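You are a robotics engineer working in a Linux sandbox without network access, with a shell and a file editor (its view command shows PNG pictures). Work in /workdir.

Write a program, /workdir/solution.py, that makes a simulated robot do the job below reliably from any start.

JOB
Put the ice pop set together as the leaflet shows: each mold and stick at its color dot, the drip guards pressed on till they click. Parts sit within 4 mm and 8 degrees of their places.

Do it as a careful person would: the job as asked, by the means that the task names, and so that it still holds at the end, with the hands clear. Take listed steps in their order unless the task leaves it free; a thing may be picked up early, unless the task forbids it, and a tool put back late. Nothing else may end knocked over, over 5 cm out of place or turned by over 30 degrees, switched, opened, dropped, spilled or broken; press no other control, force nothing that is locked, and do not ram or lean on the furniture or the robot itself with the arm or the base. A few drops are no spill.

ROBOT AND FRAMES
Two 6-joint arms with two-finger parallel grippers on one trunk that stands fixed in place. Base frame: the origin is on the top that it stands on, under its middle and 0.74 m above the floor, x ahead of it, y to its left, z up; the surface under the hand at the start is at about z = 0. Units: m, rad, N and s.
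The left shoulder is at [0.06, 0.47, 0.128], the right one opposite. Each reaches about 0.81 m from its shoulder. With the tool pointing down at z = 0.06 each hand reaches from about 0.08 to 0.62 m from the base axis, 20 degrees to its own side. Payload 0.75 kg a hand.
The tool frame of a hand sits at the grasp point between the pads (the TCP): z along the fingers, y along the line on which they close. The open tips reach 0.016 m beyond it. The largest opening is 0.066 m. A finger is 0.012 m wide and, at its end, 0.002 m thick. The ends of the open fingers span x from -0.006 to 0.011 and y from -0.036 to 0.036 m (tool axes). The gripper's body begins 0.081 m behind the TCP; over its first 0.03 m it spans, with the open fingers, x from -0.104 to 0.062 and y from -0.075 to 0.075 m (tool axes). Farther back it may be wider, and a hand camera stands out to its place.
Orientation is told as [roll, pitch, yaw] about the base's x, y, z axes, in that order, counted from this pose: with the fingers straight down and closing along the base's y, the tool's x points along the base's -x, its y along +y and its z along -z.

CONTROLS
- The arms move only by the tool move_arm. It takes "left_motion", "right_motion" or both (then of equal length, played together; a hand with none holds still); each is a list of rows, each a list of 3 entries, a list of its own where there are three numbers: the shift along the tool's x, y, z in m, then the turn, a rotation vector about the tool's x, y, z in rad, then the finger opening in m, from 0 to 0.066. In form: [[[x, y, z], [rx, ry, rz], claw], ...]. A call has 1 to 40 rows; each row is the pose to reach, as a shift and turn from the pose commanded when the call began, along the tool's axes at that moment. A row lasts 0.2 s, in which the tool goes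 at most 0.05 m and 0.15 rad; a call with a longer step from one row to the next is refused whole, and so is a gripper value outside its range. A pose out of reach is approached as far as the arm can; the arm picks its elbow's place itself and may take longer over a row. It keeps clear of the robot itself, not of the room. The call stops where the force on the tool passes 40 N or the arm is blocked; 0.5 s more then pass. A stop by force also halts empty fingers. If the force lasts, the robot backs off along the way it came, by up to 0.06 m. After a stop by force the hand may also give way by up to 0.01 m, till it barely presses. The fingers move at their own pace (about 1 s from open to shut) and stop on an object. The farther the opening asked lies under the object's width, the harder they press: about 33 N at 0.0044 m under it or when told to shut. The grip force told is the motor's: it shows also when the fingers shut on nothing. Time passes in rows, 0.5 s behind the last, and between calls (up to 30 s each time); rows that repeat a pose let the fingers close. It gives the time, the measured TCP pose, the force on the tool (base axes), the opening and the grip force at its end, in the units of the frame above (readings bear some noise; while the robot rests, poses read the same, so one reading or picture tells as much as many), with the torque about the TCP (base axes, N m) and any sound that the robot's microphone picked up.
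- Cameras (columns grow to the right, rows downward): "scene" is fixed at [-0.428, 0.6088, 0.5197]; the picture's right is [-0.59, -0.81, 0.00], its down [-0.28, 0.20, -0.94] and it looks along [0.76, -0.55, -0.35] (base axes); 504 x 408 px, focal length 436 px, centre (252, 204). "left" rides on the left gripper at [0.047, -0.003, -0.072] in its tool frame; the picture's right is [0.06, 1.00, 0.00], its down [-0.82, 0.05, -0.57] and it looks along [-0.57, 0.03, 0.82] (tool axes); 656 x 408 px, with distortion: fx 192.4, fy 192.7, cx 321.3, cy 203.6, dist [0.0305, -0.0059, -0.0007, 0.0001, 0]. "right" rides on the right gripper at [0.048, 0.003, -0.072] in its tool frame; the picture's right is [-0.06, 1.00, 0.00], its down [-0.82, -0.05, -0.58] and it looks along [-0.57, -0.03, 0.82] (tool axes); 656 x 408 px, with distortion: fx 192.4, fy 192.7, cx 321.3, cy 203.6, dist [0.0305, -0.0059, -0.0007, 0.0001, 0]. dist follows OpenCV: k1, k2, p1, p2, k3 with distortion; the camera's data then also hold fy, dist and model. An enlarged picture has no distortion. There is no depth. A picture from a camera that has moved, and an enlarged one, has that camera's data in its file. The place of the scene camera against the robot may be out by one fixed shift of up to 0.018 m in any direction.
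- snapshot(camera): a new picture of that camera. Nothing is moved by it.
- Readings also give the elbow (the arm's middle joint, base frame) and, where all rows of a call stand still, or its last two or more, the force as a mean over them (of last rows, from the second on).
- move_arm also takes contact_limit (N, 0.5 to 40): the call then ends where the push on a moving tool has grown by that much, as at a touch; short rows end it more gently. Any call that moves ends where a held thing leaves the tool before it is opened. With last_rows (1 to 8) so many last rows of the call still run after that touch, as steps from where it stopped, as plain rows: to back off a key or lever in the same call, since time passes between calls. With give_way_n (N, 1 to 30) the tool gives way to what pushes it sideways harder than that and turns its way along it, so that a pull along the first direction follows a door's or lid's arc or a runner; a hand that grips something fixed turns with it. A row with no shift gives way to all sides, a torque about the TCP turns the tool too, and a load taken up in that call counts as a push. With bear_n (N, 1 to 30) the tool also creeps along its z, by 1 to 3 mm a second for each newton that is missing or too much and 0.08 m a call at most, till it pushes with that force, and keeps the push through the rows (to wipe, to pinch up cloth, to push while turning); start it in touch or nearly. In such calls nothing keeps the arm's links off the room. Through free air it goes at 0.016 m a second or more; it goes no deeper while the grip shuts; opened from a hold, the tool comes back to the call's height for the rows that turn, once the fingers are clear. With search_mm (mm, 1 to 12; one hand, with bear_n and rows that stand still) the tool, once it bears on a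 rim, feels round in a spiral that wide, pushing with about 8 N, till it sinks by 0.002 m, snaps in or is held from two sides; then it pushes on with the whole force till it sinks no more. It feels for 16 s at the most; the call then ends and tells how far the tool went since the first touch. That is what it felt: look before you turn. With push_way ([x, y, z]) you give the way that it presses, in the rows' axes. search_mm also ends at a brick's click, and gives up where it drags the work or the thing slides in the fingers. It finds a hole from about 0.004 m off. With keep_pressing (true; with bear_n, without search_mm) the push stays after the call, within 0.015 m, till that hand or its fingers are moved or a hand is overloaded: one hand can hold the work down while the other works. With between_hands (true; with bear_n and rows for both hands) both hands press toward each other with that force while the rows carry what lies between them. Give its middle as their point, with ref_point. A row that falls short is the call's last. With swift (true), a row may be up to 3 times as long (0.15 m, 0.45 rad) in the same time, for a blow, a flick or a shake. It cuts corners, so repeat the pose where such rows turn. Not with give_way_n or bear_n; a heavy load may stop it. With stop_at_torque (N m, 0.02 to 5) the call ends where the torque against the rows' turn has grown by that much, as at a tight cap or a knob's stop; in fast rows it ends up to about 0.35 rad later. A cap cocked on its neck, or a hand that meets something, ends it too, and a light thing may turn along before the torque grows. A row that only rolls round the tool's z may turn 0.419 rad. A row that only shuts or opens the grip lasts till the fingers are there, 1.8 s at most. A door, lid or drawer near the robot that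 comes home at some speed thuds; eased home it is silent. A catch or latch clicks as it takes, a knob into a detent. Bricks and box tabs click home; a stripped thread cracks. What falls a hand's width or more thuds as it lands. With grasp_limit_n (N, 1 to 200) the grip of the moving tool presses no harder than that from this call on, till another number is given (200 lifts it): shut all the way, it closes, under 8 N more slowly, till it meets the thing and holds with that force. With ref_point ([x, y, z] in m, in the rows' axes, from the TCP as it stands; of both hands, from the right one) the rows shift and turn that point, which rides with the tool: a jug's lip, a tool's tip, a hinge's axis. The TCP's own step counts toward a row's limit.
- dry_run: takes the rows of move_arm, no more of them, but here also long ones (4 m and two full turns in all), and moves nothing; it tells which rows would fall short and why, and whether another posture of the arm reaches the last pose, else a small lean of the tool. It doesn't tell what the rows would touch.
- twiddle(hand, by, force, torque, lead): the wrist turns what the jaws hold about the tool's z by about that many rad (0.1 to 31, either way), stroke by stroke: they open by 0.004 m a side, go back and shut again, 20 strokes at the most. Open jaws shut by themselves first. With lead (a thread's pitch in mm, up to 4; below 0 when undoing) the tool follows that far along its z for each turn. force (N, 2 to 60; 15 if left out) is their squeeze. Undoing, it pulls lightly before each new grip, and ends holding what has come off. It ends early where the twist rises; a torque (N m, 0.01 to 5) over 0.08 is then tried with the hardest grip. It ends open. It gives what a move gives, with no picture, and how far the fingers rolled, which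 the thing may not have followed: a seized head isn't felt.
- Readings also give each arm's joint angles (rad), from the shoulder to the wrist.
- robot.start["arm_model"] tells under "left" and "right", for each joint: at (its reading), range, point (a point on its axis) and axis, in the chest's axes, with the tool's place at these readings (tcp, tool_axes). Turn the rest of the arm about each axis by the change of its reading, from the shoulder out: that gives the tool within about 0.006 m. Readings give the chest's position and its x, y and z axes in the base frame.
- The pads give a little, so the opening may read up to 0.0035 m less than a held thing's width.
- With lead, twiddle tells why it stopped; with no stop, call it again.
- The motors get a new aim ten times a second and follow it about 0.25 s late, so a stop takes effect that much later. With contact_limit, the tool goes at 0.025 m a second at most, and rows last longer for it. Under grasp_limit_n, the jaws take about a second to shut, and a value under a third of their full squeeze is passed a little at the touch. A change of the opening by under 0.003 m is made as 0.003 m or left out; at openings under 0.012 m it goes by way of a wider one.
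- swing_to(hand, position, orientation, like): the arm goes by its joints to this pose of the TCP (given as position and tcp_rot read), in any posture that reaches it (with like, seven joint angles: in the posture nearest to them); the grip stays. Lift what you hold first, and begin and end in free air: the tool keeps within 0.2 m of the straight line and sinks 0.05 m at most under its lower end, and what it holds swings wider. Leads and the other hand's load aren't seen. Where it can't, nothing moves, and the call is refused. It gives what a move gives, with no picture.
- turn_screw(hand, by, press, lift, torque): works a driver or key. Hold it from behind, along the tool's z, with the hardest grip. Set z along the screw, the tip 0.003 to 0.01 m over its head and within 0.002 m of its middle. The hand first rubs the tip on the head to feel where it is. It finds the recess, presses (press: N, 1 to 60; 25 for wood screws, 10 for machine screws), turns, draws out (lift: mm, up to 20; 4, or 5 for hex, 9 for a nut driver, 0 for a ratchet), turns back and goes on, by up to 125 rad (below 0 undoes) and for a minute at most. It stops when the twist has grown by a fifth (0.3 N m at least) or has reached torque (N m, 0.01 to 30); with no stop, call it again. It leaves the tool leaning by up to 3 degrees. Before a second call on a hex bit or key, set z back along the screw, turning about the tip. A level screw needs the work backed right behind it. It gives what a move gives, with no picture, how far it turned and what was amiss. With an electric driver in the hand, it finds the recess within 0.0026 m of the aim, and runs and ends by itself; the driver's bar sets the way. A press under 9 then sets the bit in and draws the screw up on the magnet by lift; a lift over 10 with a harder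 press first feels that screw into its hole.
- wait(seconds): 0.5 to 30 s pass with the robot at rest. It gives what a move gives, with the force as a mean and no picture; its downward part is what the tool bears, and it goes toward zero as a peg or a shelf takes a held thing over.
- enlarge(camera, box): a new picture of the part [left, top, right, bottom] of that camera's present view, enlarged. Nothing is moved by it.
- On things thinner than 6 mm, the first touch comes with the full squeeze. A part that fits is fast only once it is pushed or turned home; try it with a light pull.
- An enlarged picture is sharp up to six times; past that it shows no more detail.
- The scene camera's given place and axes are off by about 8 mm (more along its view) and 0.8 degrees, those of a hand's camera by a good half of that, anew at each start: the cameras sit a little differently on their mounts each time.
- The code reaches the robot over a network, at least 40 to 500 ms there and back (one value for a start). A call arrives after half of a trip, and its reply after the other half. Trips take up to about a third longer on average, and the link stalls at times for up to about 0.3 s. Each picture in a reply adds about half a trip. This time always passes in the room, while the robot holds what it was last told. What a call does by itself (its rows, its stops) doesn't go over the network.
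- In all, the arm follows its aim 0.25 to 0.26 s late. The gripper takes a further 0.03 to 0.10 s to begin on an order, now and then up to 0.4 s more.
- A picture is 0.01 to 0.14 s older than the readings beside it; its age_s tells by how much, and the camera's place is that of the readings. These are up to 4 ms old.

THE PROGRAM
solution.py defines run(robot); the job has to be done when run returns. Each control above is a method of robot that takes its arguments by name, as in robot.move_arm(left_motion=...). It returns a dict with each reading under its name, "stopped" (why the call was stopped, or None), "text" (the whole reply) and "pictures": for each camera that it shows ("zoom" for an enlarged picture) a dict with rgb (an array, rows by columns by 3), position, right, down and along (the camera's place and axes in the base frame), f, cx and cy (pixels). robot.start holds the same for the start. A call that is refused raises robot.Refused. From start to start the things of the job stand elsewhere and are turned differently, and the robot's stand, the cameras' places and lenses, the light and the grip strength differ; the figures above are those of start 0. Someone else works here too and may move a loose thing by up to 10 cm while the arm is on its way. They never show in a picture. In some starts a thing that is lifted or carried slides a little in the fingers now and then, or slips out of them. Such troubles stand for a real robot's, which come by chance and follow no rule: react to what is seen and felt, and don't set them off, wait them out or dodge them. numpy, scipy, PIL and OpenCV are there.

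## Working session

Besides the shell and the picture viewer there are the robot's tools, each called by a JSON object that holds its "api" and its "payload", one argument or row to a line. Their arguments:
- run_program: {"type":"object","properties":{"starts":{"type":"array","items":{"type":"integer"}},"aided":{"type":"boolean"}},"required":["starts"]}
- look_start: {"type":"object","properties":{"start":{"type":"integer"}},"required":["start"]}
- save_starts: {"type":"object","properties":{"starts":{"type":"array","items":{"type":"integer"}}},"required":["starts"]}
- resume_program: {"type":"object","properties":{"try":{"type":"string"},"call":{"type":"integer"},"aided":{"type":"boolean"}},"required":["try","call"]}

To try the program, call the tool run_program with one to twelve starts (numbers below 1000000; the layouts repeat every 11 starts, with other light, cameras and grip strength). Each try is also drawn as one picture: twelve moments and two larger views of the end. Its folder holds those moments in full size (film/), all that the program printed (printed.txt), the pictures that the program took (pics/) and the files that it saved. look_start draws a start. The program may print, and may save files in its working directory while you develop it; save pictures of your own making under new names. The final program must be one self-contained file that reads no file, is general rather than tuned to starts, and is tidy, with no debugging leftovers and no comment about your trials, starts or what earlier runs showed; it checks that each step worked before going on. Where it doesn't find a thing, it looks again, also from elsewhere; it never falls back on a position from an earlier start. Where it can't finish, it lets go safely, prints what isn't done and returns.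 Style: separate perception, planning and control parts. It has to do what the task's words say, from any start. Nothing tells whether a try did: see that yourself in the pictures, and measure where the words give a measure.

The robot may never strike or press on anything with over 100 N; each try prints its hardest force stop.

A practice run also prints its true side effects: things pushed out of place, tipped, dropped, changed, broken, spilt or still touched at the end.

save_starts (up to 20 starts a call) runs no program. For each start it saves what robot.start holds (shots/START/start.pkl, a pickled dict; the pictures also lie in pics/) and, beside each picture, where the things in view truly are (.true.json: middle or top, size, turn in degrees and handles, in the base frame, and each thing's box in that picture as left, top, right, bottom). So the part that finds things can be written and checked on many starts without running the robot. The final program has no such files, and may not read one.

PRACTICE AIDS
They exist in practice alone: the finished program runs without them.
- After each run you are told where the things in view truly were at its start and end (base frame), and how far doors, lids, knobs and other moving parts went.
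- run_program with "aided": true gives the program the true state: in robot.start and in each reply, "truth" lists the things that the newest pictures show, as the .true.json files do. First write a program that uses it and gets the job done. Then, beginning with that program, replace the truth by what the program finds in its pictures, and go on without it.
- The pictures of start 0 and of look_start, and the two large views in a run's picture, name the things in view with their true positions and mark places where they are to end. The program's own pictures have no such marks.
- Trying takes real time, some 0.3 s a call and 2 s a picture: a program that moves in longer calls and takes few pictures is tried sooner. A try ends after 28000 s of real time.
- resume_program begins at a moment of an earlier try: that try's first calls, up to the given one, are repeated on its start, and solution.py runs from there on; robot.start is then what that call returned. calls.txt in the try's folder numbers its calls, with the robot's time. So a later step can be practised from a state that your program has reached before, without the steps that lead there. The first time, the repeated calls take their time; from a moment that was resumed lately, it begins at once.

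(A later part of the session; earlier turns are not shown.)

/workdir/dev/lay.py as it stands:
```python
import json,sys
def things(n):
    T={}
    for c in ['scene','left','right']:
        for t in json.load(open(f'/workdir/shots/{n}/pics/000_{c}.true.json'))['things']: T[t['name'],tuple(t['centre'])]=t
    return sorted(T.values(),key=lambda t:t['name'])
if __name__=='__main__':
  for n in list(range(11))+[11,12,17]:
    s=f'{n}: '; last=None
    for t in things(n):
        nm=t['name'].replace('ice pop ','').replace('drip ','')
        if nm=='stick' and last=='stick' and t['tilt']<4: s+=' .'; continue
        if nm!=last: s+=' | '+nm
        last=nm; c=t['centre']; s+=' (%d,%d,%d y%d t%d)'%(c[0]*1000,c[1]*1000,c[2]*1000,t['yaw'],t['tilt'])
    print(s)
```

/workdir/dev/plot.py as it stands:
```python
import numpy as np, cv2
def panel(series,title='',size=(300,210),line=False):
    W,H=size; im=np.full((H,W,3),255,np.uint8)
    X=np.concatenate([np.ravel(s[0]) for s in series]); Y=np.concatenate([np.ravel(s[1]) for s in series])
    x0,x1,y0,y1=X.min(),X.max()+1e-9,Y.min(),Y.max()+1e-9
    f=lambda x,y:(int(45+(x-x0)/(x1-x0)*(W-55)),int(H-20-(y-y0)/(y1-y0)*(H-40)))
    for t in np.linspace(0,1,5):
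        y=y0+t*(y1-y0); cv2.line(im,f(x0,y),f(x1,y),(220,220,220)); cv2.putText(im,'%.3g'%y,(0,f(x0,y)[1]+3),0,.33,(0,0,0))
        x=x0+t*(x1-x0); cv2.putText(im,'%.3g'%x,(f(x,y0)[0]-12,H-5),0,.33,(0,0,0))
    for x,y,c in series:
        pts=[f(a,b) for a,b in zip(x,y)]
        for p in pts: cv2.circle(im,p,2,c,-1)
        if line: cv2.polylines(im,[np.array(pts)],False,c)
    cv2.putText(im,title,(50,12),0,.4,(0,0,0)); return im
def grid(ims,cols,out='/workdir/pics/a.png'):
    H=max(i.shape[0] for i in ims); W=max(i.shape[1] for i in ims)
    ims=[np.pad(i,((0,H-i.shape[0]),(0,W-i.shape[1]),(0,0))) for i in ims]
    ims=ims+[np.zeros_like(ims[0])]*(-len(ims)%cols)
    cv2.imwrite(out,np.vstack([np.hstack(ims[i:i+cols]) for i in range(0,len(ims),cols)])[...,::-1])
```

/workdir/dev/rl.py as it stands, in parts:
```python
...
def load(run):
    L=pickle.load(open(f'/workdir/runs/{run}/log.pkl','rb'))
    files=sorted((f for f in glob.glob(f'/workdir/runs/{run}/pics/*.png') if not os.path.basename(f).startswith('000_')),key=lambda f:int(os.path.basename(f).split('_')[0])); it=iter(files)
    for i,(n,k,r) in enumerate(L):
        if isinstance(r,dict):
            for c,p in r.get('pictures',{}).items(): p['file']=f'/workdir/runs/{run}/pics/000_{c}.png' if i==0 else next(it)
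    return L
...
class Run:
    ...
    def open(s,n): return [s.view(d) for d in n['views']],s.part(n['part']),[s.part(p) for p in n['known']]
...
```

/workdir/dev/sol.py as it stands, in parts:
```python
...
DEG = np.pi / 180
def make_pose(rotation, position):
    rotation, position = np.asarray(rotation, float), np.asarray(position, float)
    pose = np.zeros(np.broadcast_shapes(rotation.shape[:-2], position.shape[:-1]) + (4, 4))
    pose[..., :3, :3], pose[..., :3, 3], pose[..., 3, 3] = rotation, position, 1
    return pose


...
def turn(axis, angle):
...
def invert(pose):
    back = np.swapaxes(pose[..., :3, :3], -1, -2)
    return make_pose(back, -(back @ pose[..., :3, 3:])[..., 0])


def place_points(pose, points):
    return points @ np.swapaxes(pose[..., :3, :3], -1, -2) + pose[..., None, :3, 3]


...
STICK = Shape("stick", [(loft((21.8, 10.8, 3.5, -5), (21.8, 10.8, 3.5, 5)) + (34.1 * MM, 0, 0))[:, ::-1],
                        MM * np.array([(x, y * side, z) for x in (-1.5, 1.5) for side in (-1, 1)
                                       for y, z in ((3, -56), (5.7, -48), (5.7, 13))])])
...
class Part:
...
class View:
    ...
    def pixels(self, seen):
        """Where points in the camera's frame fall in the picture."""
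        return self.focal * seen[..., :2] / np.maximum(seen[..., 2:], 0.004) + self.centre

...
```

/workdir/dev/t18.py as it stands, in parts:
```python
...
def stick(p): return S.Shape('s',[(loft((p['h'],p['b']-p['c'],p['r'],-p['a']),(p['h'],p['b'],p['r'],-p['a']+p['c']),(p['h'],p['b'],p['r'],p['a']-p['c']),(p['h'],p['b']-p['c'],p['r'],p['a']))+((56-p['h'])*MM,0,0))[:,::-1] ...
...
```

```bash
cd /workdir/dev; cat sim.py; cat out/a6.txt | head -80
```

```text
"""offline stand-in: kinematics with play, ray-cast pictures, collision reports. usage: sim.py start [key=value...]"""
import pickle, sys, time, numpy as np, cv2, sol as S
from sol import shift, turn, invert, X, Y, Z, MM, DEG, place_points, length
from lay import things
from scipy.spatial import ConvexHull
from scipy.spatial.transform import Rotation
np.set_printoptions(precision=3,suppress=True,linewidth=170)
class Refused(Exception): pass
RGB={S.WHITE:(215,215,212),S.RED:(190,35,35),S.ORANGE:(235,120,30),S.GREEN:(60,160,50),S.BLUE:(35,100,200),S.WOOD:(200,155,100),S.DARK:(22,22,22)}
def planes(c): return np.unique(ConvexHull(c).equations.round(6),axis=0)
def bcorners(b): return np.vstack([S.rounded_outline(b.half[0],b.half[1],max(b.radius,1e-4),z,3) for z in(-b.half[2],b.half[2])])
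def inrect(p,hx,hy,r): 
    x,y=np.abs(p[:,0])-hx+r,np.abs(p[:,1])-hy+r; return np.hypot(np.maximum(x,0),np.maximum(y,0))<=r
class Sim:
    Refused=Refused
    def __init__(s,n,seed=0,move=0,slip=0,slide=0,jitter=0):
        s.rng=rng=np.random.default_rng(n+1000*seed); s.opt=dict(move=move,slip=slip,slide=slide)
        st=pickle.load(open(f'/workdir/shots/{n%11}/start.pkl','rb')); s.r={k:v for k,v in st.items() if k!='pictures'}; s.start=st
        s.room=shift(-.115,-.18)@turn(Z,41*DEG) if n%11==6 else np.eye(4); T=things(n%11); s.parts=[]; s.fixed=[]; s.dots=[S.RED,S.ORANGE,S.GREEN,S.BLUE]
        if n%11==6: T.append(dict(name='mold board',centre=[-.02,.168,.012],yaw=-49,tilt=0))
        cols={k:list(rng.permutation(s.dots)) for k in('mold','stick')}
        for t in T:
            nm=t['name'].split()[-1]; c=np.array(t['centre']); P=shift(*c)@turn(Z,t['yaw']*DEG); F=shift(*c[:2])@turn(Z,t['yaw']*DEG)
            if nm=='stand':
                if jitter: P=shift(*rng.normal(0,.01,2))@P@turn(Z,rng.uniform(-.3,.3)+np.pi*rng.integers(2))
                s.stand=S.Part(S.STAND,S.WHITE,P); s.parts.append(s.stand)
            elif nm=='mold':
                O=[P@turn(X if 0.02<c[2]<.024 and t['tilt']==88 else Y,t['tilt']*DEG*g) for g in rng.permutation([-1,1])]
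                if 60<t['tilt']<85: b=[np.array(u['centre']) for u in T if ('stand' if n%11==10 else 'mold board') in u['name']][0]; O.sort(key=lambda o:o[:2,2]@(c-b)[:2])
                s.parts.append(S.Part(S.MOLD,cols[nm].pop(),O[0]))
            elif nm=='guard':
                b=[np.array(u['centre']) for u in T if 'stick board' in u['name']][0]
                s.parts.append(S.Part(S.GUARD,S.WHITE,max((P@turn(Y if t['tilt']>25 else X,t['tilt']*DEG*g) for g in (-1,1)),key=lambda o:o[:2,2]@(c-b)[:2])))
            elif nm=='stick': s.parts.append(S.Part(S.STICK,cols[nm].pop(),P)); s.fixed.append((S.Block(F@shift(z=.0215),(.013,.013,.0215)),S.WOOD))
            elif nm=='leaflet': s.leaflet=(F,np.array([(x,y,z) for x in(-.21,.21) for y,z in((-.0965,0),(.0965,0),(0,.265))]))
            elif t['name']=='mold board':
                s.fixed+=[(S.Block(F@shift(z=.004),(.085,.105,.004),.01),S.WOOD)]+[(S.Block(F@h,(.0175,.0285,.012)),S.WOOD) for h in S.MOLD_HOLDERS]
            else: s.fixed.append((S.Block(F@shift(z=.004),(.12,.1,.004),.01),S.WOOD))
        s.fixed+=[(b,S.DARK) for b in S.FIXED_BLOCKS]; s.solids=[(b.pose,bcorners(b),planes(bcorners(b)),c) for b,c in s.fixed]+[(*s.leaflet,planes(s.leaflet[1]),S.WHITE)]
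        s.cmd={}; s.q={}; s.cal={}; s.open={}; s.held={}; s.slack={}
        for h in S.SIDES:
            s.cmd[h]=S.make_pose(Rotation.from_euler('xyz',s.r[h+'_tcp_rot']).as_matrix(),s.r[h+'_position'])@S.POINTING_DOWN
            s.q[h]=np.array(s.r[h+'_joint angles'])[[0,1,3,4,5,6]]*S.JOINT_SIGNS[h]; s.slack[h]=s.q[h].copy(); s.open[h]=.066; s.held[h]=None
            s.cal[h]=S.Calibration(h,invert(s.cmd[h])@S.camera_pose(st['pictures'][h]),None,rng.normal(0,.8,18)*S.Calibration.SPREAD*np.r_[[1]*12,[.3]*6])
        s.clock=0; s.pics=0; s.calls=0; s.hits={}; s.clicked=set(); s.force={h:0 for h in S.SIDES}; s.moved=0; s.spent=0; s.last=[]
    def say(s,*a): print('   [sim %4.0f]'%s.clock,*a)
    def reply(s,**k):
        for h in S.SIDES:
            q=s.q[h]; T=S.tool_pose(h,q); s.r[h+'_joint angles']=list(np.insert(q*S.JOINT_SIGNS[h],2,0).round(3)); s.r[h+'_position']=list(T[:3,3].round(4)); s.r[h+'_tcp_rot']=list(Rotation.from_matrix((T@S.POINTING_DOWN)[:3,:3]).as_euler('xyz'))
            s.r[h+'_opening']=s.open[h]; s.r[h+'_wrist_force']=[0,0,s.force[h]+4]
        s.calls+=1; s.clock+=.8; return {**s.r,'text':'','stopped':None,**k}
    def swing_to(s,hand,position,orientation,like):
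        s.cmd[hand]=S.make_pose(Rotation.from_euler('xyz',orientation).as_matrix(),position)@S.POINTING_DOWN; s.drive(hand,s.cmd[hand]); return s.reply()
    def drive(s,h,T):
        c=S.solve_joints(h,T)
        if not np.all((c>np.array([-3.05,-1.81,.03,-3.05,-1.83,-3.05]))&(c<np.array([3.05,1.22,3.1,3.05,2.199,3.05]))): return False
        if min(b.distance(place_points(T,S.OPEN_FINGERS)).min() for b in S.KEEP_OUT[:2])<-.004: return False
        g=S.gravity_load(h,s.q[h]); half=1e-3*(np.array([2.4,8,6,1.7,2.2,3])+np.array([0,1.5,0,0,0,0])*np.abs(g)); c=c-1e-3*(np.array([0,-2,-3,0,1,0])+np.array([0,-3.6,0,-14,-2,0])*g)
        s.slack[h]=np.clip(s.slack[h],c-half,c+half); s.q[h]=s.slack[h]+s.rng.normal(0,2e-4,6); s.force[h]=0; return True
    def tool(s,h): return s.cal[h].tool(s.q[h])
    def hit(s,what,d):
        if d<-.0003 and d<s.hits.get(what,0)-.001: s.say('HIT',what,'%.1f mm'%(d*1000))
        s.hits[what]=min(d,s.hits.get(what,0))
    def collide(s,h):
        T=s.tool(h); sp=S.hand_spheres(s.open[h]); H=place_points(T,sp[:,:3]); held=s.held[h] and s.held[h][0]; sets=[('hand',H)]
        if held: held.pose=T@s.held[h][1]; sets.append(('load',place_points(held.pose,np.vstack([held.shape.filling,held.shape.corners[::4]]))))
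        o=[x for x in S.SIDES if x!=h][0]; heard=''
        for nm,P in sets:
            s.hit(f'{h} {nm} table',P[:,2].min()); s.hit(f'{h} {nm} wall',(.81-place_points(invert(s.room),P)[:,0]).min())
            L=s.solids[-1]; s.hit(f'{h} {nm} leaflet',(place_points(invert(L[0]),P)@L[2][:,:3].T+L[2][:,3]).max(1).min())
            for i,b in enumerate([b for b,c in s.fixed]+S.arm_blocks(s.cal[o],s.q[o])):
                if nm=='load' and length(held.pose[:2,3]-s.held[h][2][:2])<.004: continue
                if length(b.pose[:3,3]-T[:3,3])<.3+length(b.half): s.hit(f'{h} {nm} block{i}',b.distance(P).min())
            for p in s.parts:
                if p is held or length(p.pose[:3,3]-T[:3,3])>.3: continue
                Q=place_points(invert(p.pose),P)
                if nm=='load':
                    if p.shape is S.STAND and held.shape is S.MOLD: Q=Q[~np.any([inrect(Q-(x,S.SLOT_Y,0),.012,.023,.002) for x in S.SLOT_X],0)]
                    if p.shape is S.MOLD: Q=Q[~inrect(Q,.012,.023,.002)]
                    if p.shape is S.GUARD: Q=Q[~(inrect(Q,.0027,.0072,1e-4)|(inrect(Q,.0156,.0266,.004)&(Q[:,2]>.0005)))]
                elif p.shape is S.GUARD and not held and s.open[h]<.015:
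                    ins=inrect(Q,.0156,.0266,.004); d=S.TRAY_FLOOR-Q[ins,2].min(initial=1); Q=Q[~ins]
                    if d>0:
                        J=S.jacobian(h,s.q[h],(S.tool_pose(h,s.q[h])@S.TIPS)[:3,3])[2]; F=d/(J@(J/S.Arm.STIFFNESS)); s.q[h]=s.q[h]+J/S.Arm.STIFFNESS*F; s.force[h]=F
                        if F>22 and p not in s.clicked: s.clicked.add(p); heard='snap'; p.pose=shift(z=-.001)@p.pose
                        return heard
                if len(Q): s.hit(f'{h} {nm} {S.describe(p.shape,p.colour)}',min((Q@pl[:,:3].T+pl[:,3]).max(1).min() for pl in p.shape.planes))
        return heard
    def seat(s,p):
        for x in S.SLOT_X:
            T=s.stand.pose@shift(x,S.SLOT_Y,{S.MOLD:.0395,S.GUARD:.0875,S.STICK:.076}[p.shape])
            if length(T[:2,3]-p.pose[:2,3])<.008 and p.pose[2,2]>.9 and p.pose[2,3]-T[2,3]<.04: return T
    def fall(s,p,scatter):
        for k in range(200):
            axis,ang=S.STEPS[p.shape].rests[s.rng.integers(len(S.STEPS[p.shape].rests))] if p.shape is not S.GUARD else (X,180*s.rng.integers(2))
            P=shift(*(p.pose[:2,3]+s.rng.normal(0,scatter+.0005*k,2)))@turn(Z,s.rng.uniform(0,7))@p.shape.resting(turn(axis,ang*DEG)); C=place_points(P,np.vstack([p.shape.corners,p.shape.filling]))
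            if all(b.distance(C).min()>.003 for b in [b for b,c in s.fixed]+[b for o in s.parts if o is not p for b in o.blocks()]) and place_points(invert(s.leaflet[0]),C)[:,1].max()<-.1+(np.abs(place_points(invert(s.leaflet[0]),C)[:,0]).min()>.22): p.pose=P; return
    def fingers(s,h,want):
        if s.held[h]:
            if want>s.open[h]+.003:
                p=s.held[h][0]; s.held[h]=None; T=s.seat(p); s.open[h]=want
                if T is not None: d=invert(T)@p.pose; s.say('seated',S.describe(p.shape,p.colour),(d[:3,3]*1000).round(1),'tilt %.1f'%np.degrees(np.arccos(min(1,d[2,2])))); p.pose=T@shift(d[0,3],d[1,3])@turn(Z,S.heading_of(d))
                else: low=place_points(p.pose,p.shape.corners)[:,2].min(); s.say('rested',S.describe(p.shape,p.colour),p.pose[:3,3],'low %.1f tilt %.0f'%(low*1000,np.degrees(np.arccos(min(1,p.pose[2,2]))))); p.pose=shift(z=-low)@p.pose
            return
        if want<s.open[h]:
            T=s.tool(h)
            for p in s.parts[0:]:
                if p.shape is S.STAND: continue
                L=invert(T)@p.pose; B=place_points(invert(L),np.stack(S.combinations(np.linspace(-.003,.01,5),np.linspace(-.5,.5,67)*s.open[h],[.008,.012,.015]),-1))
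                ins=np.any([(B@pl[:,:3].T+pl[:,3]).max(1)<0 for pl in p.shape.planes],0)
                if ins.any():
                    y=place_points(L,B[ins])[:,1]; w=np.ptp(y)
                    if want<w:
                        k=np.argmax(np.abs(L[1,:3])); a=L[:3,k]*np.sign(L[1,k]); fix=S.from_twist(np.r_[0,0,0,np.cross(a,[0,1,0])]); off=(y.max()+y.min())/2
                        s.held[h]=(p,S.PAD@fix@shift(0,-off)@invert(S.PAD)@L,p.pose[:3,3].copy()); s.open[h]=w; s.say(h,'grips',S.describe(p.shape,p.colour),p.pose[:3,3],'w %.0f off %.1f lean %.0f'%(w*1000,off*1000,np.degrees(np.arccos(-T[2,2])))); return
        s.open[h]=float(np.clip(want,s.open[h]-.015,s.open[h]+.015)) if s.stepwise else want
    def move_arm(s,**k):
        t0=time.time(); h=[h for h in S.SIDES if h+'_motion' in k][0]; rows=k[h+'_motion']; assert 0<len(rows)<=40; base=s.cmd[h]; out={}; s.stepwise=len(rows)>1
        for r in rows:
            T=base@S.from_twist(r[0]+r[1]); d,a=S.apart(s.cmd[h],T); assert d<=.05 and a<=.15 and 0<=r[2]<=.066,(d,a,r); s.cmd[h]=T; s.clock+=.2
            if not s.drive(h,T): out['text']='short by'; s.say('short'); break
            s.fingers(h,r[2]); out['heard']=s.collide(h) or out.get('heard')
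            if s.held[h] and d>.003 and s.held[h][0].pose[2,3]>s.held[h][2][2]+.03:
                p,L,c=s.held[h]
                if s.rng.random()<s.opt['slide'] and s.seat(p) is None: s.held[h]=(p,shift(z=-0)@S.PAD@shift(s.rng.normal(0,.001),0,abs(s.rng.normal(0,.002)))@turn(Y,s.rng.normal(0,.1))@invert(S.PAD)@L,c); s.say('slides')
                if s.rng.random()<s.opt['slip']: s.held[h]=None; s.fall(p,.02); s.open[h]=0; s.say('SLIPS',S.describe(p.shape,p.colour),p.pose[:3,3]); out['stopped']='left the tool'; break
            if not s.held[h] and s.moved<s.opt['move']:
                for p in s.parts:
                    if p.shape is not S.STAND and length(p.pose[:3,3]-s.tool(h)[:3,3])<.09 and s.seat(p) is None and p.shape is not S.STICK and s.rng.random()<.1: s.moved+=1; s.fall(p,.05); s.say('MOVED',S.describe(p.shape,p.colour),p.pose[:3,3])
        s.spent+=time.time()-t0; return s.reply(**out)
    def enlarge(s,camera,box):
        t0=time.time(); h=camera; k=656/(box[2]-box[0]); f=192.4*k; cx,cy=(321.3-box[0])*k,(203.6-box[1])*k; C=s.cal[h].camera(s.q[h]); o=C[:3,3]
        u,v=np.meshgrid((np.arange(656)+.5-cx)/f,(np.arange(408)+.5-cy)/f); D=(np.stack([u,v,np.ones_like(u)],-1)@C[:3,:3].T).astype(np.float32)
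        with np.errstate(all='ignore'):
            depth=np.where(D[...,2]<0,-o[2]/D[...,2],9); R=invert(s.room); P=(o+D*depth[...,None])@R[:3,:3].T+R[:3,3]; top=(np.abs(P[...,0]-.28)<.4)&(np.abs(P[...,1])<.625)
            im=np.where(top[...,None],(135,158,143),(170,150,125)).astype(np.float32); depth=np.where(top,depth,9); im[(P[...,0]>.81)]=(175,168,160)
            fing=[(s.tool(h),c,planes(c),S.DARK,None) for c in(S.finger_corners(s.open[h],g) for g in(-1,1))]
            for T,c,pl,col,sh in [(*x,None) for x in s.solids]+fing+[(p.pose,c,pl,p.colour,(p.shape,i)) for p in s.parts for i,(c,pl) in enumerate(zip(p.shape.pieces,p.shape.planes))]:
                q=place_points(invert(C)@T,c)
                if q[:,2].max()<.003: continue
                px=f*q[:,:2]/np.maximum(q[:,2:],.003)+(cx,cy); x0,y0=np.clip(px.min(0)-1,0,(656,408)).astype(int); x1,y1=np.clip(px.max(0)+2,0,(656,408)).astype(int)
                if x1<=x0 or y1<=y0: continue
                d=D[y0:y1,x0:x1]@T[:3,:3].astype(np.float32); e=(o-T[:3,3])@T[:3,:3]; den=d@pl[:,:3].T.astype(np.float32); t=-(pl[:,:3]@e+pl[:,3]).astype(np.float32)/den
                tin=np.where(den<0,t,-9); i=tin.argmax(-1); tin=tin.max(-1); m=(tin<np.where(den>0,t,9).min(-1))&(tin>0)&(tin<depth[y0:y1,x0:x1])
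                n=pl[i[m],:3]; colr=np.array(RGB[col],float)*(.68+.32*(n@T[:3,:3].T@np.array([.4,.3,.86])))[:,None]; p=e+d[m]*tin[m][:,None]; up=n[:,2]>.99
                if sh and sh[0] is S.STAND:
                    colr*=.85
                    for x,dc in zip(S.SLOT_X,s.dots): colr[up&inrect(p-(x,S.SLOT_Y,0),.012,.023,.0045)]*=.5; colr[up&inrect(p-(x,S.DOT_Y,0),.0078,.0078,.0078)]=RGB[dc]
                if sh and sh[0] is S.MOLD: colr[up&inrect(p,.012,.023,.0035)]*=.4
                if sh==(S.GUARD,0):
                    w=up&inrect(p,.0156,.0266,.0044); p2=p+d[m]*(-.0076/d[m][:,2:]); fl=inrect(p2,.0154,.0265,.0044); colr[w&~fl]*=.7; colr[w&fl]*=.88; colr[w&inrect(p2,.0027,.0072,.0005)]*=.3
                im[y0:y1,x0:x1][m]=colr; depth[y0:y1,x0:x1][m]=tin[m]
        im=np.clip(cv2.GaussianBlur(im,(0,0),.8)+s.rng.normal(0,1.5,im.shape),0,255).astype(np.uint8); N=S.tool_pose(h,s.q[h])@s.cal[h].mount
        s.pics+=1; s.clock+=2.3; s.last=s.last[-11:]+[im]; s.spent+=time.time()-t0
        return dict(pictures=dict(zoom=dict(rgb=im,f=f,cx=cx,cy=cy,position=N[:3,3],right=N[:3,0],down=N[:3,1],along=N[:3,2])))
    def report(s):
        good=0
        for p in s.parts:
            if p.shape is not S.STAND and s.seat(p) is not None and S.sits(p.pose,s.seat(p),.004,8*DEG):
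                i=np.argmin(np.abs(S.SLOT_X-(invert(s.stand.pose)@p.pose)[0,3])); good+=(p in s.clicked) if p.shape is S.GUARD else p.colour==s.dots[i]
        return 'RESULT good %d/12 clock %.0f pics %d calls %d hits %s'%(good,s.clock,s.pics,s.calls,{k:round(v*1000,1) for k,v in s.hits.items() if v<-.0003})
if __name__=='__main__':
    import trace_hooks
    sim=Sim(int(sys.argv[1]),**{a.split('=')[0]:eval(a.split('=')[1]) for a in sys.argv[2:]}); t=time.time(); trace_hooks.install(S,lambda:sim.clock)
    try: S.run(sim)
    finally:
        print(sim.report(),'real %.0f s (sim %.0f)'%(time.time()-t,sim.spent)); from plot import grid
        grid([cv2.resize(i,None,fx=.55,fy=.55) for i in sim.last],4,'/workdir/pics/sim.png')
 114 mapped 18 views 
 114 identify stand at 408 -100 9: 457 -91 11 tilt 0 q0.06 f0.97 a0.58 c0.38 n26 views 1 
 114   stand q0.14 f0.90 a0.52 n60 
 114 identify stand at 423 35 9: 419 45 18 tilt 4 q0.25 f0.87 a0.27 c0.34 n110 views 1 
 114   stand q0.31 f0.89 a0.29 n136 
 114 identify stand at 391 -20 9: 388 -18 8 tilt 3 q0.09 f0.93 a0.67 c0.43 n30 views 1 
 114   stand q0.13 f0.64 a0.40 n48 
 114 identify stand at 449 -148 9: 428 -98 12 tilt 9 q0.18 f0.81 a0.35 c0.38 n86 views 1 
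 114   stand q0.22 f0.73 a0.28 n105 
 114 identify stand at 98 -126 9: 90 -147 -15 tilt 4 q0.92 f0.97 a0.75 c0.99 n447 views 1 
 114   stand q0.94 f0.97 a0.75 n455 
 114 identify stand at 42 -229 9: 70 -176 1 tilt 9 q0.47 f0.82 a0.59 c0.94 n222 views 1 
 114   stand q0.94 f0.97 a0.75 n454 
 114 identify stand at 88 -146 9: 92 -152 -11 tilt 4 q0.93 f0.96 a0.74 c0.99 n438 views 1 
 114   stand q0.95 f0.96 a0.74 n453 
 114 identify stand at 32 -249 9: 54 -210 3 tilt 6 q0.48 f0.79 a0.49 c0.86 n218 views 1 
 114   stand q0.65 f0.71 a0.43 n310 
 119   stand q0.98 f0.99 a0.76 n508 
 125   stand q0.98 f0.99 a0.70 n417 
 133   stand q0.95 f0.97 a0.70 n388 
 147   stand q0.97 f0.96 a0.74 n537 
 154   stand q0.97 f0.97 a0.75 n499 
 160   stand q0.95 f0.96 a0.65 n483 
 170   stand q0.99 f0.97 a0.75 n508 
 170   misfits 0.6 0.5 0.6 0.9 0.6 0.3 0.3 
 188   stand q0.28 f0.93 a0.65 n126 
 188 identify stand at 68 -146 9: 65 -151 13 tilt 4 q0.29 f0.98 a0.48 c0.69 n119 views 1 
 188   stand q0.32 f0.99 a0.67 n131 
 188 identify stand at 85 -27 9: 112 -66 3 tilt 2 q0.23 f0.78 a0.41 c0.62 n87 views 1 
 188   stand q0.27 f0.80 a0.40 n101 
 193   stand q0.26 f0.85 a0.61 n125 
 193 identify stand at 63 -146 9: 49 -128 12 tilt 4 q0.21 f0.91 a0.43 c0.76 n91 views 1 
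 193   stand q0.30 f0.86 a0.48 n134 
 193 identify stand at 118 -46 9: 96 -81 14 tilt 3 q0.15 f0.60 a0.43 c0.60 n65 views 1 
 193   stand q0.18 f0.49 a0.36 n82 
 199   stand q0.98 f0.97 a0.75 n548 
 208   stand q0.99 f0.96 a0.68 n385 
 214   stand q0.98 f0.97 a0.75 n602 
 220   stand q0.99 f0.96 a0.67 n437 
 226   stand q0.97 f0.98 a0.64 n503 
 240 identify red mold at -141 125 44: -138 126 53 tilt 0 q0.99 f1.00 a0.83 c0.99 n276 views 2 (2.1s)
 240 identify orange mold at 34 48 12: 49 47 23 tilt 88 q0.96 f1.00 a0.78 c1.00 n201 views 2 (2.0s)
 253 identify green mold at -121 318 12: -119 321 12 tilt 89 q0.98 f1.00 a0.83 c0.97 n253 views 2 (2.0s)
 259 identify blue mold at 123 137 26: 125 136 12 tilt 88 q0.80 f0.97 a0.79 c0.99 n220 views 2 (1.9s)
 274 identify red stick at 440 -285 64: 439 -286 63 tilt 0 q0.93 f0.86 a0.72 c0.97 n92 views 2 
 281 identify orange stick at 320 -140 64: 317 -143 63 tilt 0 q0.91 f0.89 a0.74 c1.00 n99 views 2 
 293 identify green stick at 400 -240 64: 399 -239 63 tilt 0 q0.91 f0.85 a0.71 c0.98 n91 views 2 (1.6s)
 298 identify blue stick at 360 -190 64: 358 -191 63 tilt 0 q0.93 f0.92 a0.78 c0.99 n76 views 2 (2.0s)
 298 identify drip guard at 359 -356 17: 359 -353 17 tilt 0 q0.95 f1.00 a0.91 c0.99 n572 views 3 (5.1s)
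 298 identify drip guard at 205 -229 17: 205 -225 17 tilt 0 q0.96 f1.00 a0.91 c0.99 n555 views 3 (5.0s)
 298 identify drip guard at 316 -308 16: 318 -306 17 tilt 0 q0.98 f1.00 a0.87 c0.99 n391 views 2 (3.6s)
 298 identify drip guard at 280 -260 28: 278 -260 17 tilt 0 q0.97 f1.00 a0.87 c1.00 n391 views 2 (3.8s)
 298 plan green mold slot 2 left w50 grasp-tilt 65 cost 2.5  
 309   refit green mold q0.97 f0.99 a0.74 n112 d -0.6 0.5 0.4 deg -0.1 -0.1 -0.8 
   [sim  316] left grips green mold [-0.118  0.321  0.012] w 49 off -0.0 lean 23
 331   in hand q0.97 f0.99 a0.73 n87 d -0.8 -0.1 0.1 deg -0.5 -0.9 0.1 
 331   refit stand q0.94 f0.90 a0.09 n45 d -0.6 -0.3 0.0 deg -0.0 -0.0 0.4 
 341   in hand q0.96 f0.99 a0.73 n87 d 0.1 -0.0 -0.0 deg -0.0 0.1 0.0 
 348   in hand q0.96 f0.89 a0.65 n57 d 0.2 -0.0 0.1 deg -0.0 -0.5 0.2 
   [sim  348] seated green mold [-0.6 -0.3  0.1] tilt 0.5
 354   refit green mold q0.70 f0.88 a0.65 n79 d 0.2 0.0 -0.1 deg -0.2 -0.1 -0.2 
 354 plan red mold slot 0 left w28 grasp-tilt 0 cost 0.0  
 364   refit red mold q0.97 f0.99 a0.74 n120 d 0.3 0.0 0.2 deg 0.1 0.0 0.1 
   [sim  371] left grips red mold [-0.137  0.127  0.053] w 26 off -0.3 lean 0
 384   in hand q0.95 f0.99 a0.72 n51 d -0.1 -0.2 0.1 deg -0.1 -0.0 0.3 
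 384   refit stand q0.89 f0.95 a0.62 n315 d 0.6 0.4 0.0 deg 0.0 0.1 -0.3 
 394   in hand q0.95 f0.99 a0.72 n51 d -0.0 -0.0 0.0 deg -0.0 0.0 0.1 
 400   in hand q0.93 f0.99 a0.68 n39 d -0.0 0.1 0.1 deg 0.1 0.0 0.1 
   [sim  401] seated red mold [ 0.1 -0.4  0.4] tilt 0.2
 407   refit red mold q0.91 f0.99 a0.74 n113 d 0.1 0.1 -0.6 deg 0.0 0.0 -0.0 
 407 plan blue mold slot 3 left w50 grasp-tilt 65 cost 3.2 via 195 50 44 (3.9s)
 416   refit blue mold q0.97 f0.99 a0.74 n110 d -0.1 -0.2 0.5 deg 0.1 0.3 0.5 
   [sim  422] left grips blue mold [0.126 0.137 0.012] w 47 off 0.0 lean 24
 435   in hand q0.96 f0.99 a0.71 n61 d -0.7 -0.2 0.2 deg -0.3 -0.7 0.2 
 445   in hand q0.96 f0.99 a0.71 n61 d 0.2 0.0 -0.2 deg -0.0 -0.3 0.1 
 449   in hand q0.96 f0.99 a0.67 n61 d -0.0 0.0 0.3 deg -0.0 0.1 0.0 
   [sim  450] rested blue mold [0.196 0.05  0.044] low -0.4 tilt 0
 456   refit blue mold q0.94 f0.99 a0.70 n107 d 0.1 -0.1 0.2 deg -0.0 -0.2 -0.1 
 456 plan blue mold slot 3 right w28 grasp-tilt 0 cost 0.1  
 470   refit blue mold q0.98 f0.99 a0.73 n118 d -0.0 0.3 -0.3 deg -0.0 0.7 -0.1 
```

```bash
cd /workdir/dev; tail -n +81 out/a6.txt | head -40; export OMP_NUM_THREADS=1 OPENBLAS_NUM_THREADS=1; cat > t47.py <<'EOF'
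import sol as S,numpy as np,pickle,rl,cv2
from sol import *
from plot import grid
view,pose,colour,pads=pickle.load(open('fb.pkl','rb')); stick=Part(STICK,colour,pose)
to_camera, flat = invert(view.camera), np.abs(pads[:3, Y] @ stick.pose[:3, :3]) < 0.7
print(flat, (invert(pads)@pose).round(4), view.calibration.eye.round(4))
handle = place_points(stick.pose, STICK.pieces[0] * flat)
rows, runs = view.pixels(place_points(to_camera, handle))[:, Y], []
im=cv2.resize(view.rgb,None,fx=2,fy=2,interpolation=cv2.INTER_CUBIC)
for way in (-1, 1):
    pivot = make_pose(pads[:3, :3], handle[np.argmax(way * rows)])
    poses = pivot @ turn(Y, -way * np.arange(-45, 45, 0.15) * DEG) @ invert(pivot) @ stick.pose
    corners = view.pixels(place_points(to_camera @ poses, STICK.pieces[1] * flat))
    ends = corners[np.arange(len(poses)), np.argmax(way * corners[..., Y], 1)]
    clear = (way * ends[:, Y] > max(way * rows) + 4) & (ends[:, Y] > 0) & (ends[:, Y] < len(view.rgb))
    print(way,clear.sum())
    for e in ends[clear][::12]: cv2.circle(im,tuple(((e+.5)*2-.5).round().astype(int)),1,(255,0,255) if way<0 else (255,255,0),-1)
grid([im[:816,400:900]],1,'/workdir/pics/a.png')
EOF
python t47.py
```

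```text
   [sim  476] right grips blue mold [0.196 0.05  0.044] w 26 off 0.3 lean 0
 492   in hand q0.97 f0.99 a0.72 n73 d 0.0 0.0 0.4 deg -0.0 0.0 -0.1 
 492   refit stand q0.95 f0.98 a0.62 n242 d 0.2 0.0 0.2 deg -0.1 -0.0 -0.1 
 502   in hand q0.96 f0.99 a0.72 n73 d 0.0 -0.0 -0.0 deg -0.0 -0.0 -0.0 
 509   in hand q0.96 f0.99 a0.68 n63 d 0.0 0.1 -0.0 deg 0.1 -0.0 -0.0 
   [sim  509] seated blue mold [0.1 0.2 0.1] tilt 0.1
 515   refit blue mold q0.95 f0.99 a0.73 n114 d 0.1 0.3 -0.6 deg 0.4 -0.0 -0.0 
Not done: no mold sits at the orange dot; no drip guard sits at the red dot; no drip guard sits at the orange dot; no drip guard sits at the green dot; no drip guard sits at the blue dot; no stick sits at the red dot; no stick sits at the orange dot; no stick sits at the green dot; no stick sits at the blue dot; no click was heard at the red dot; no click was heard at the orange dot; no click was heard at the green dot; no click was heard at the blue dot.
RESULT good 3/12 clock 521 pics 63 calls 115 hits {'left load table': np.float64(-0.4)} real 104 s (sim 12)
[False  True  True] [[-0.013  0.974 -0.226  0.008]
 [ 1.     0.013 -0.    -0.   ]
 [ 0.003 -0.226 -0.974  0.037]
 [ 0.     0.     0.     1.   ]] [[-0.06  -0.823 -0.566  0.052]
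 [ 0.998 -0.053 -0.029  0.013]
 [-0.006 -0.566  0.824 -0.07 ]
 [ 0.     0.     0.     1.   ]]
-1 474
1 0
```

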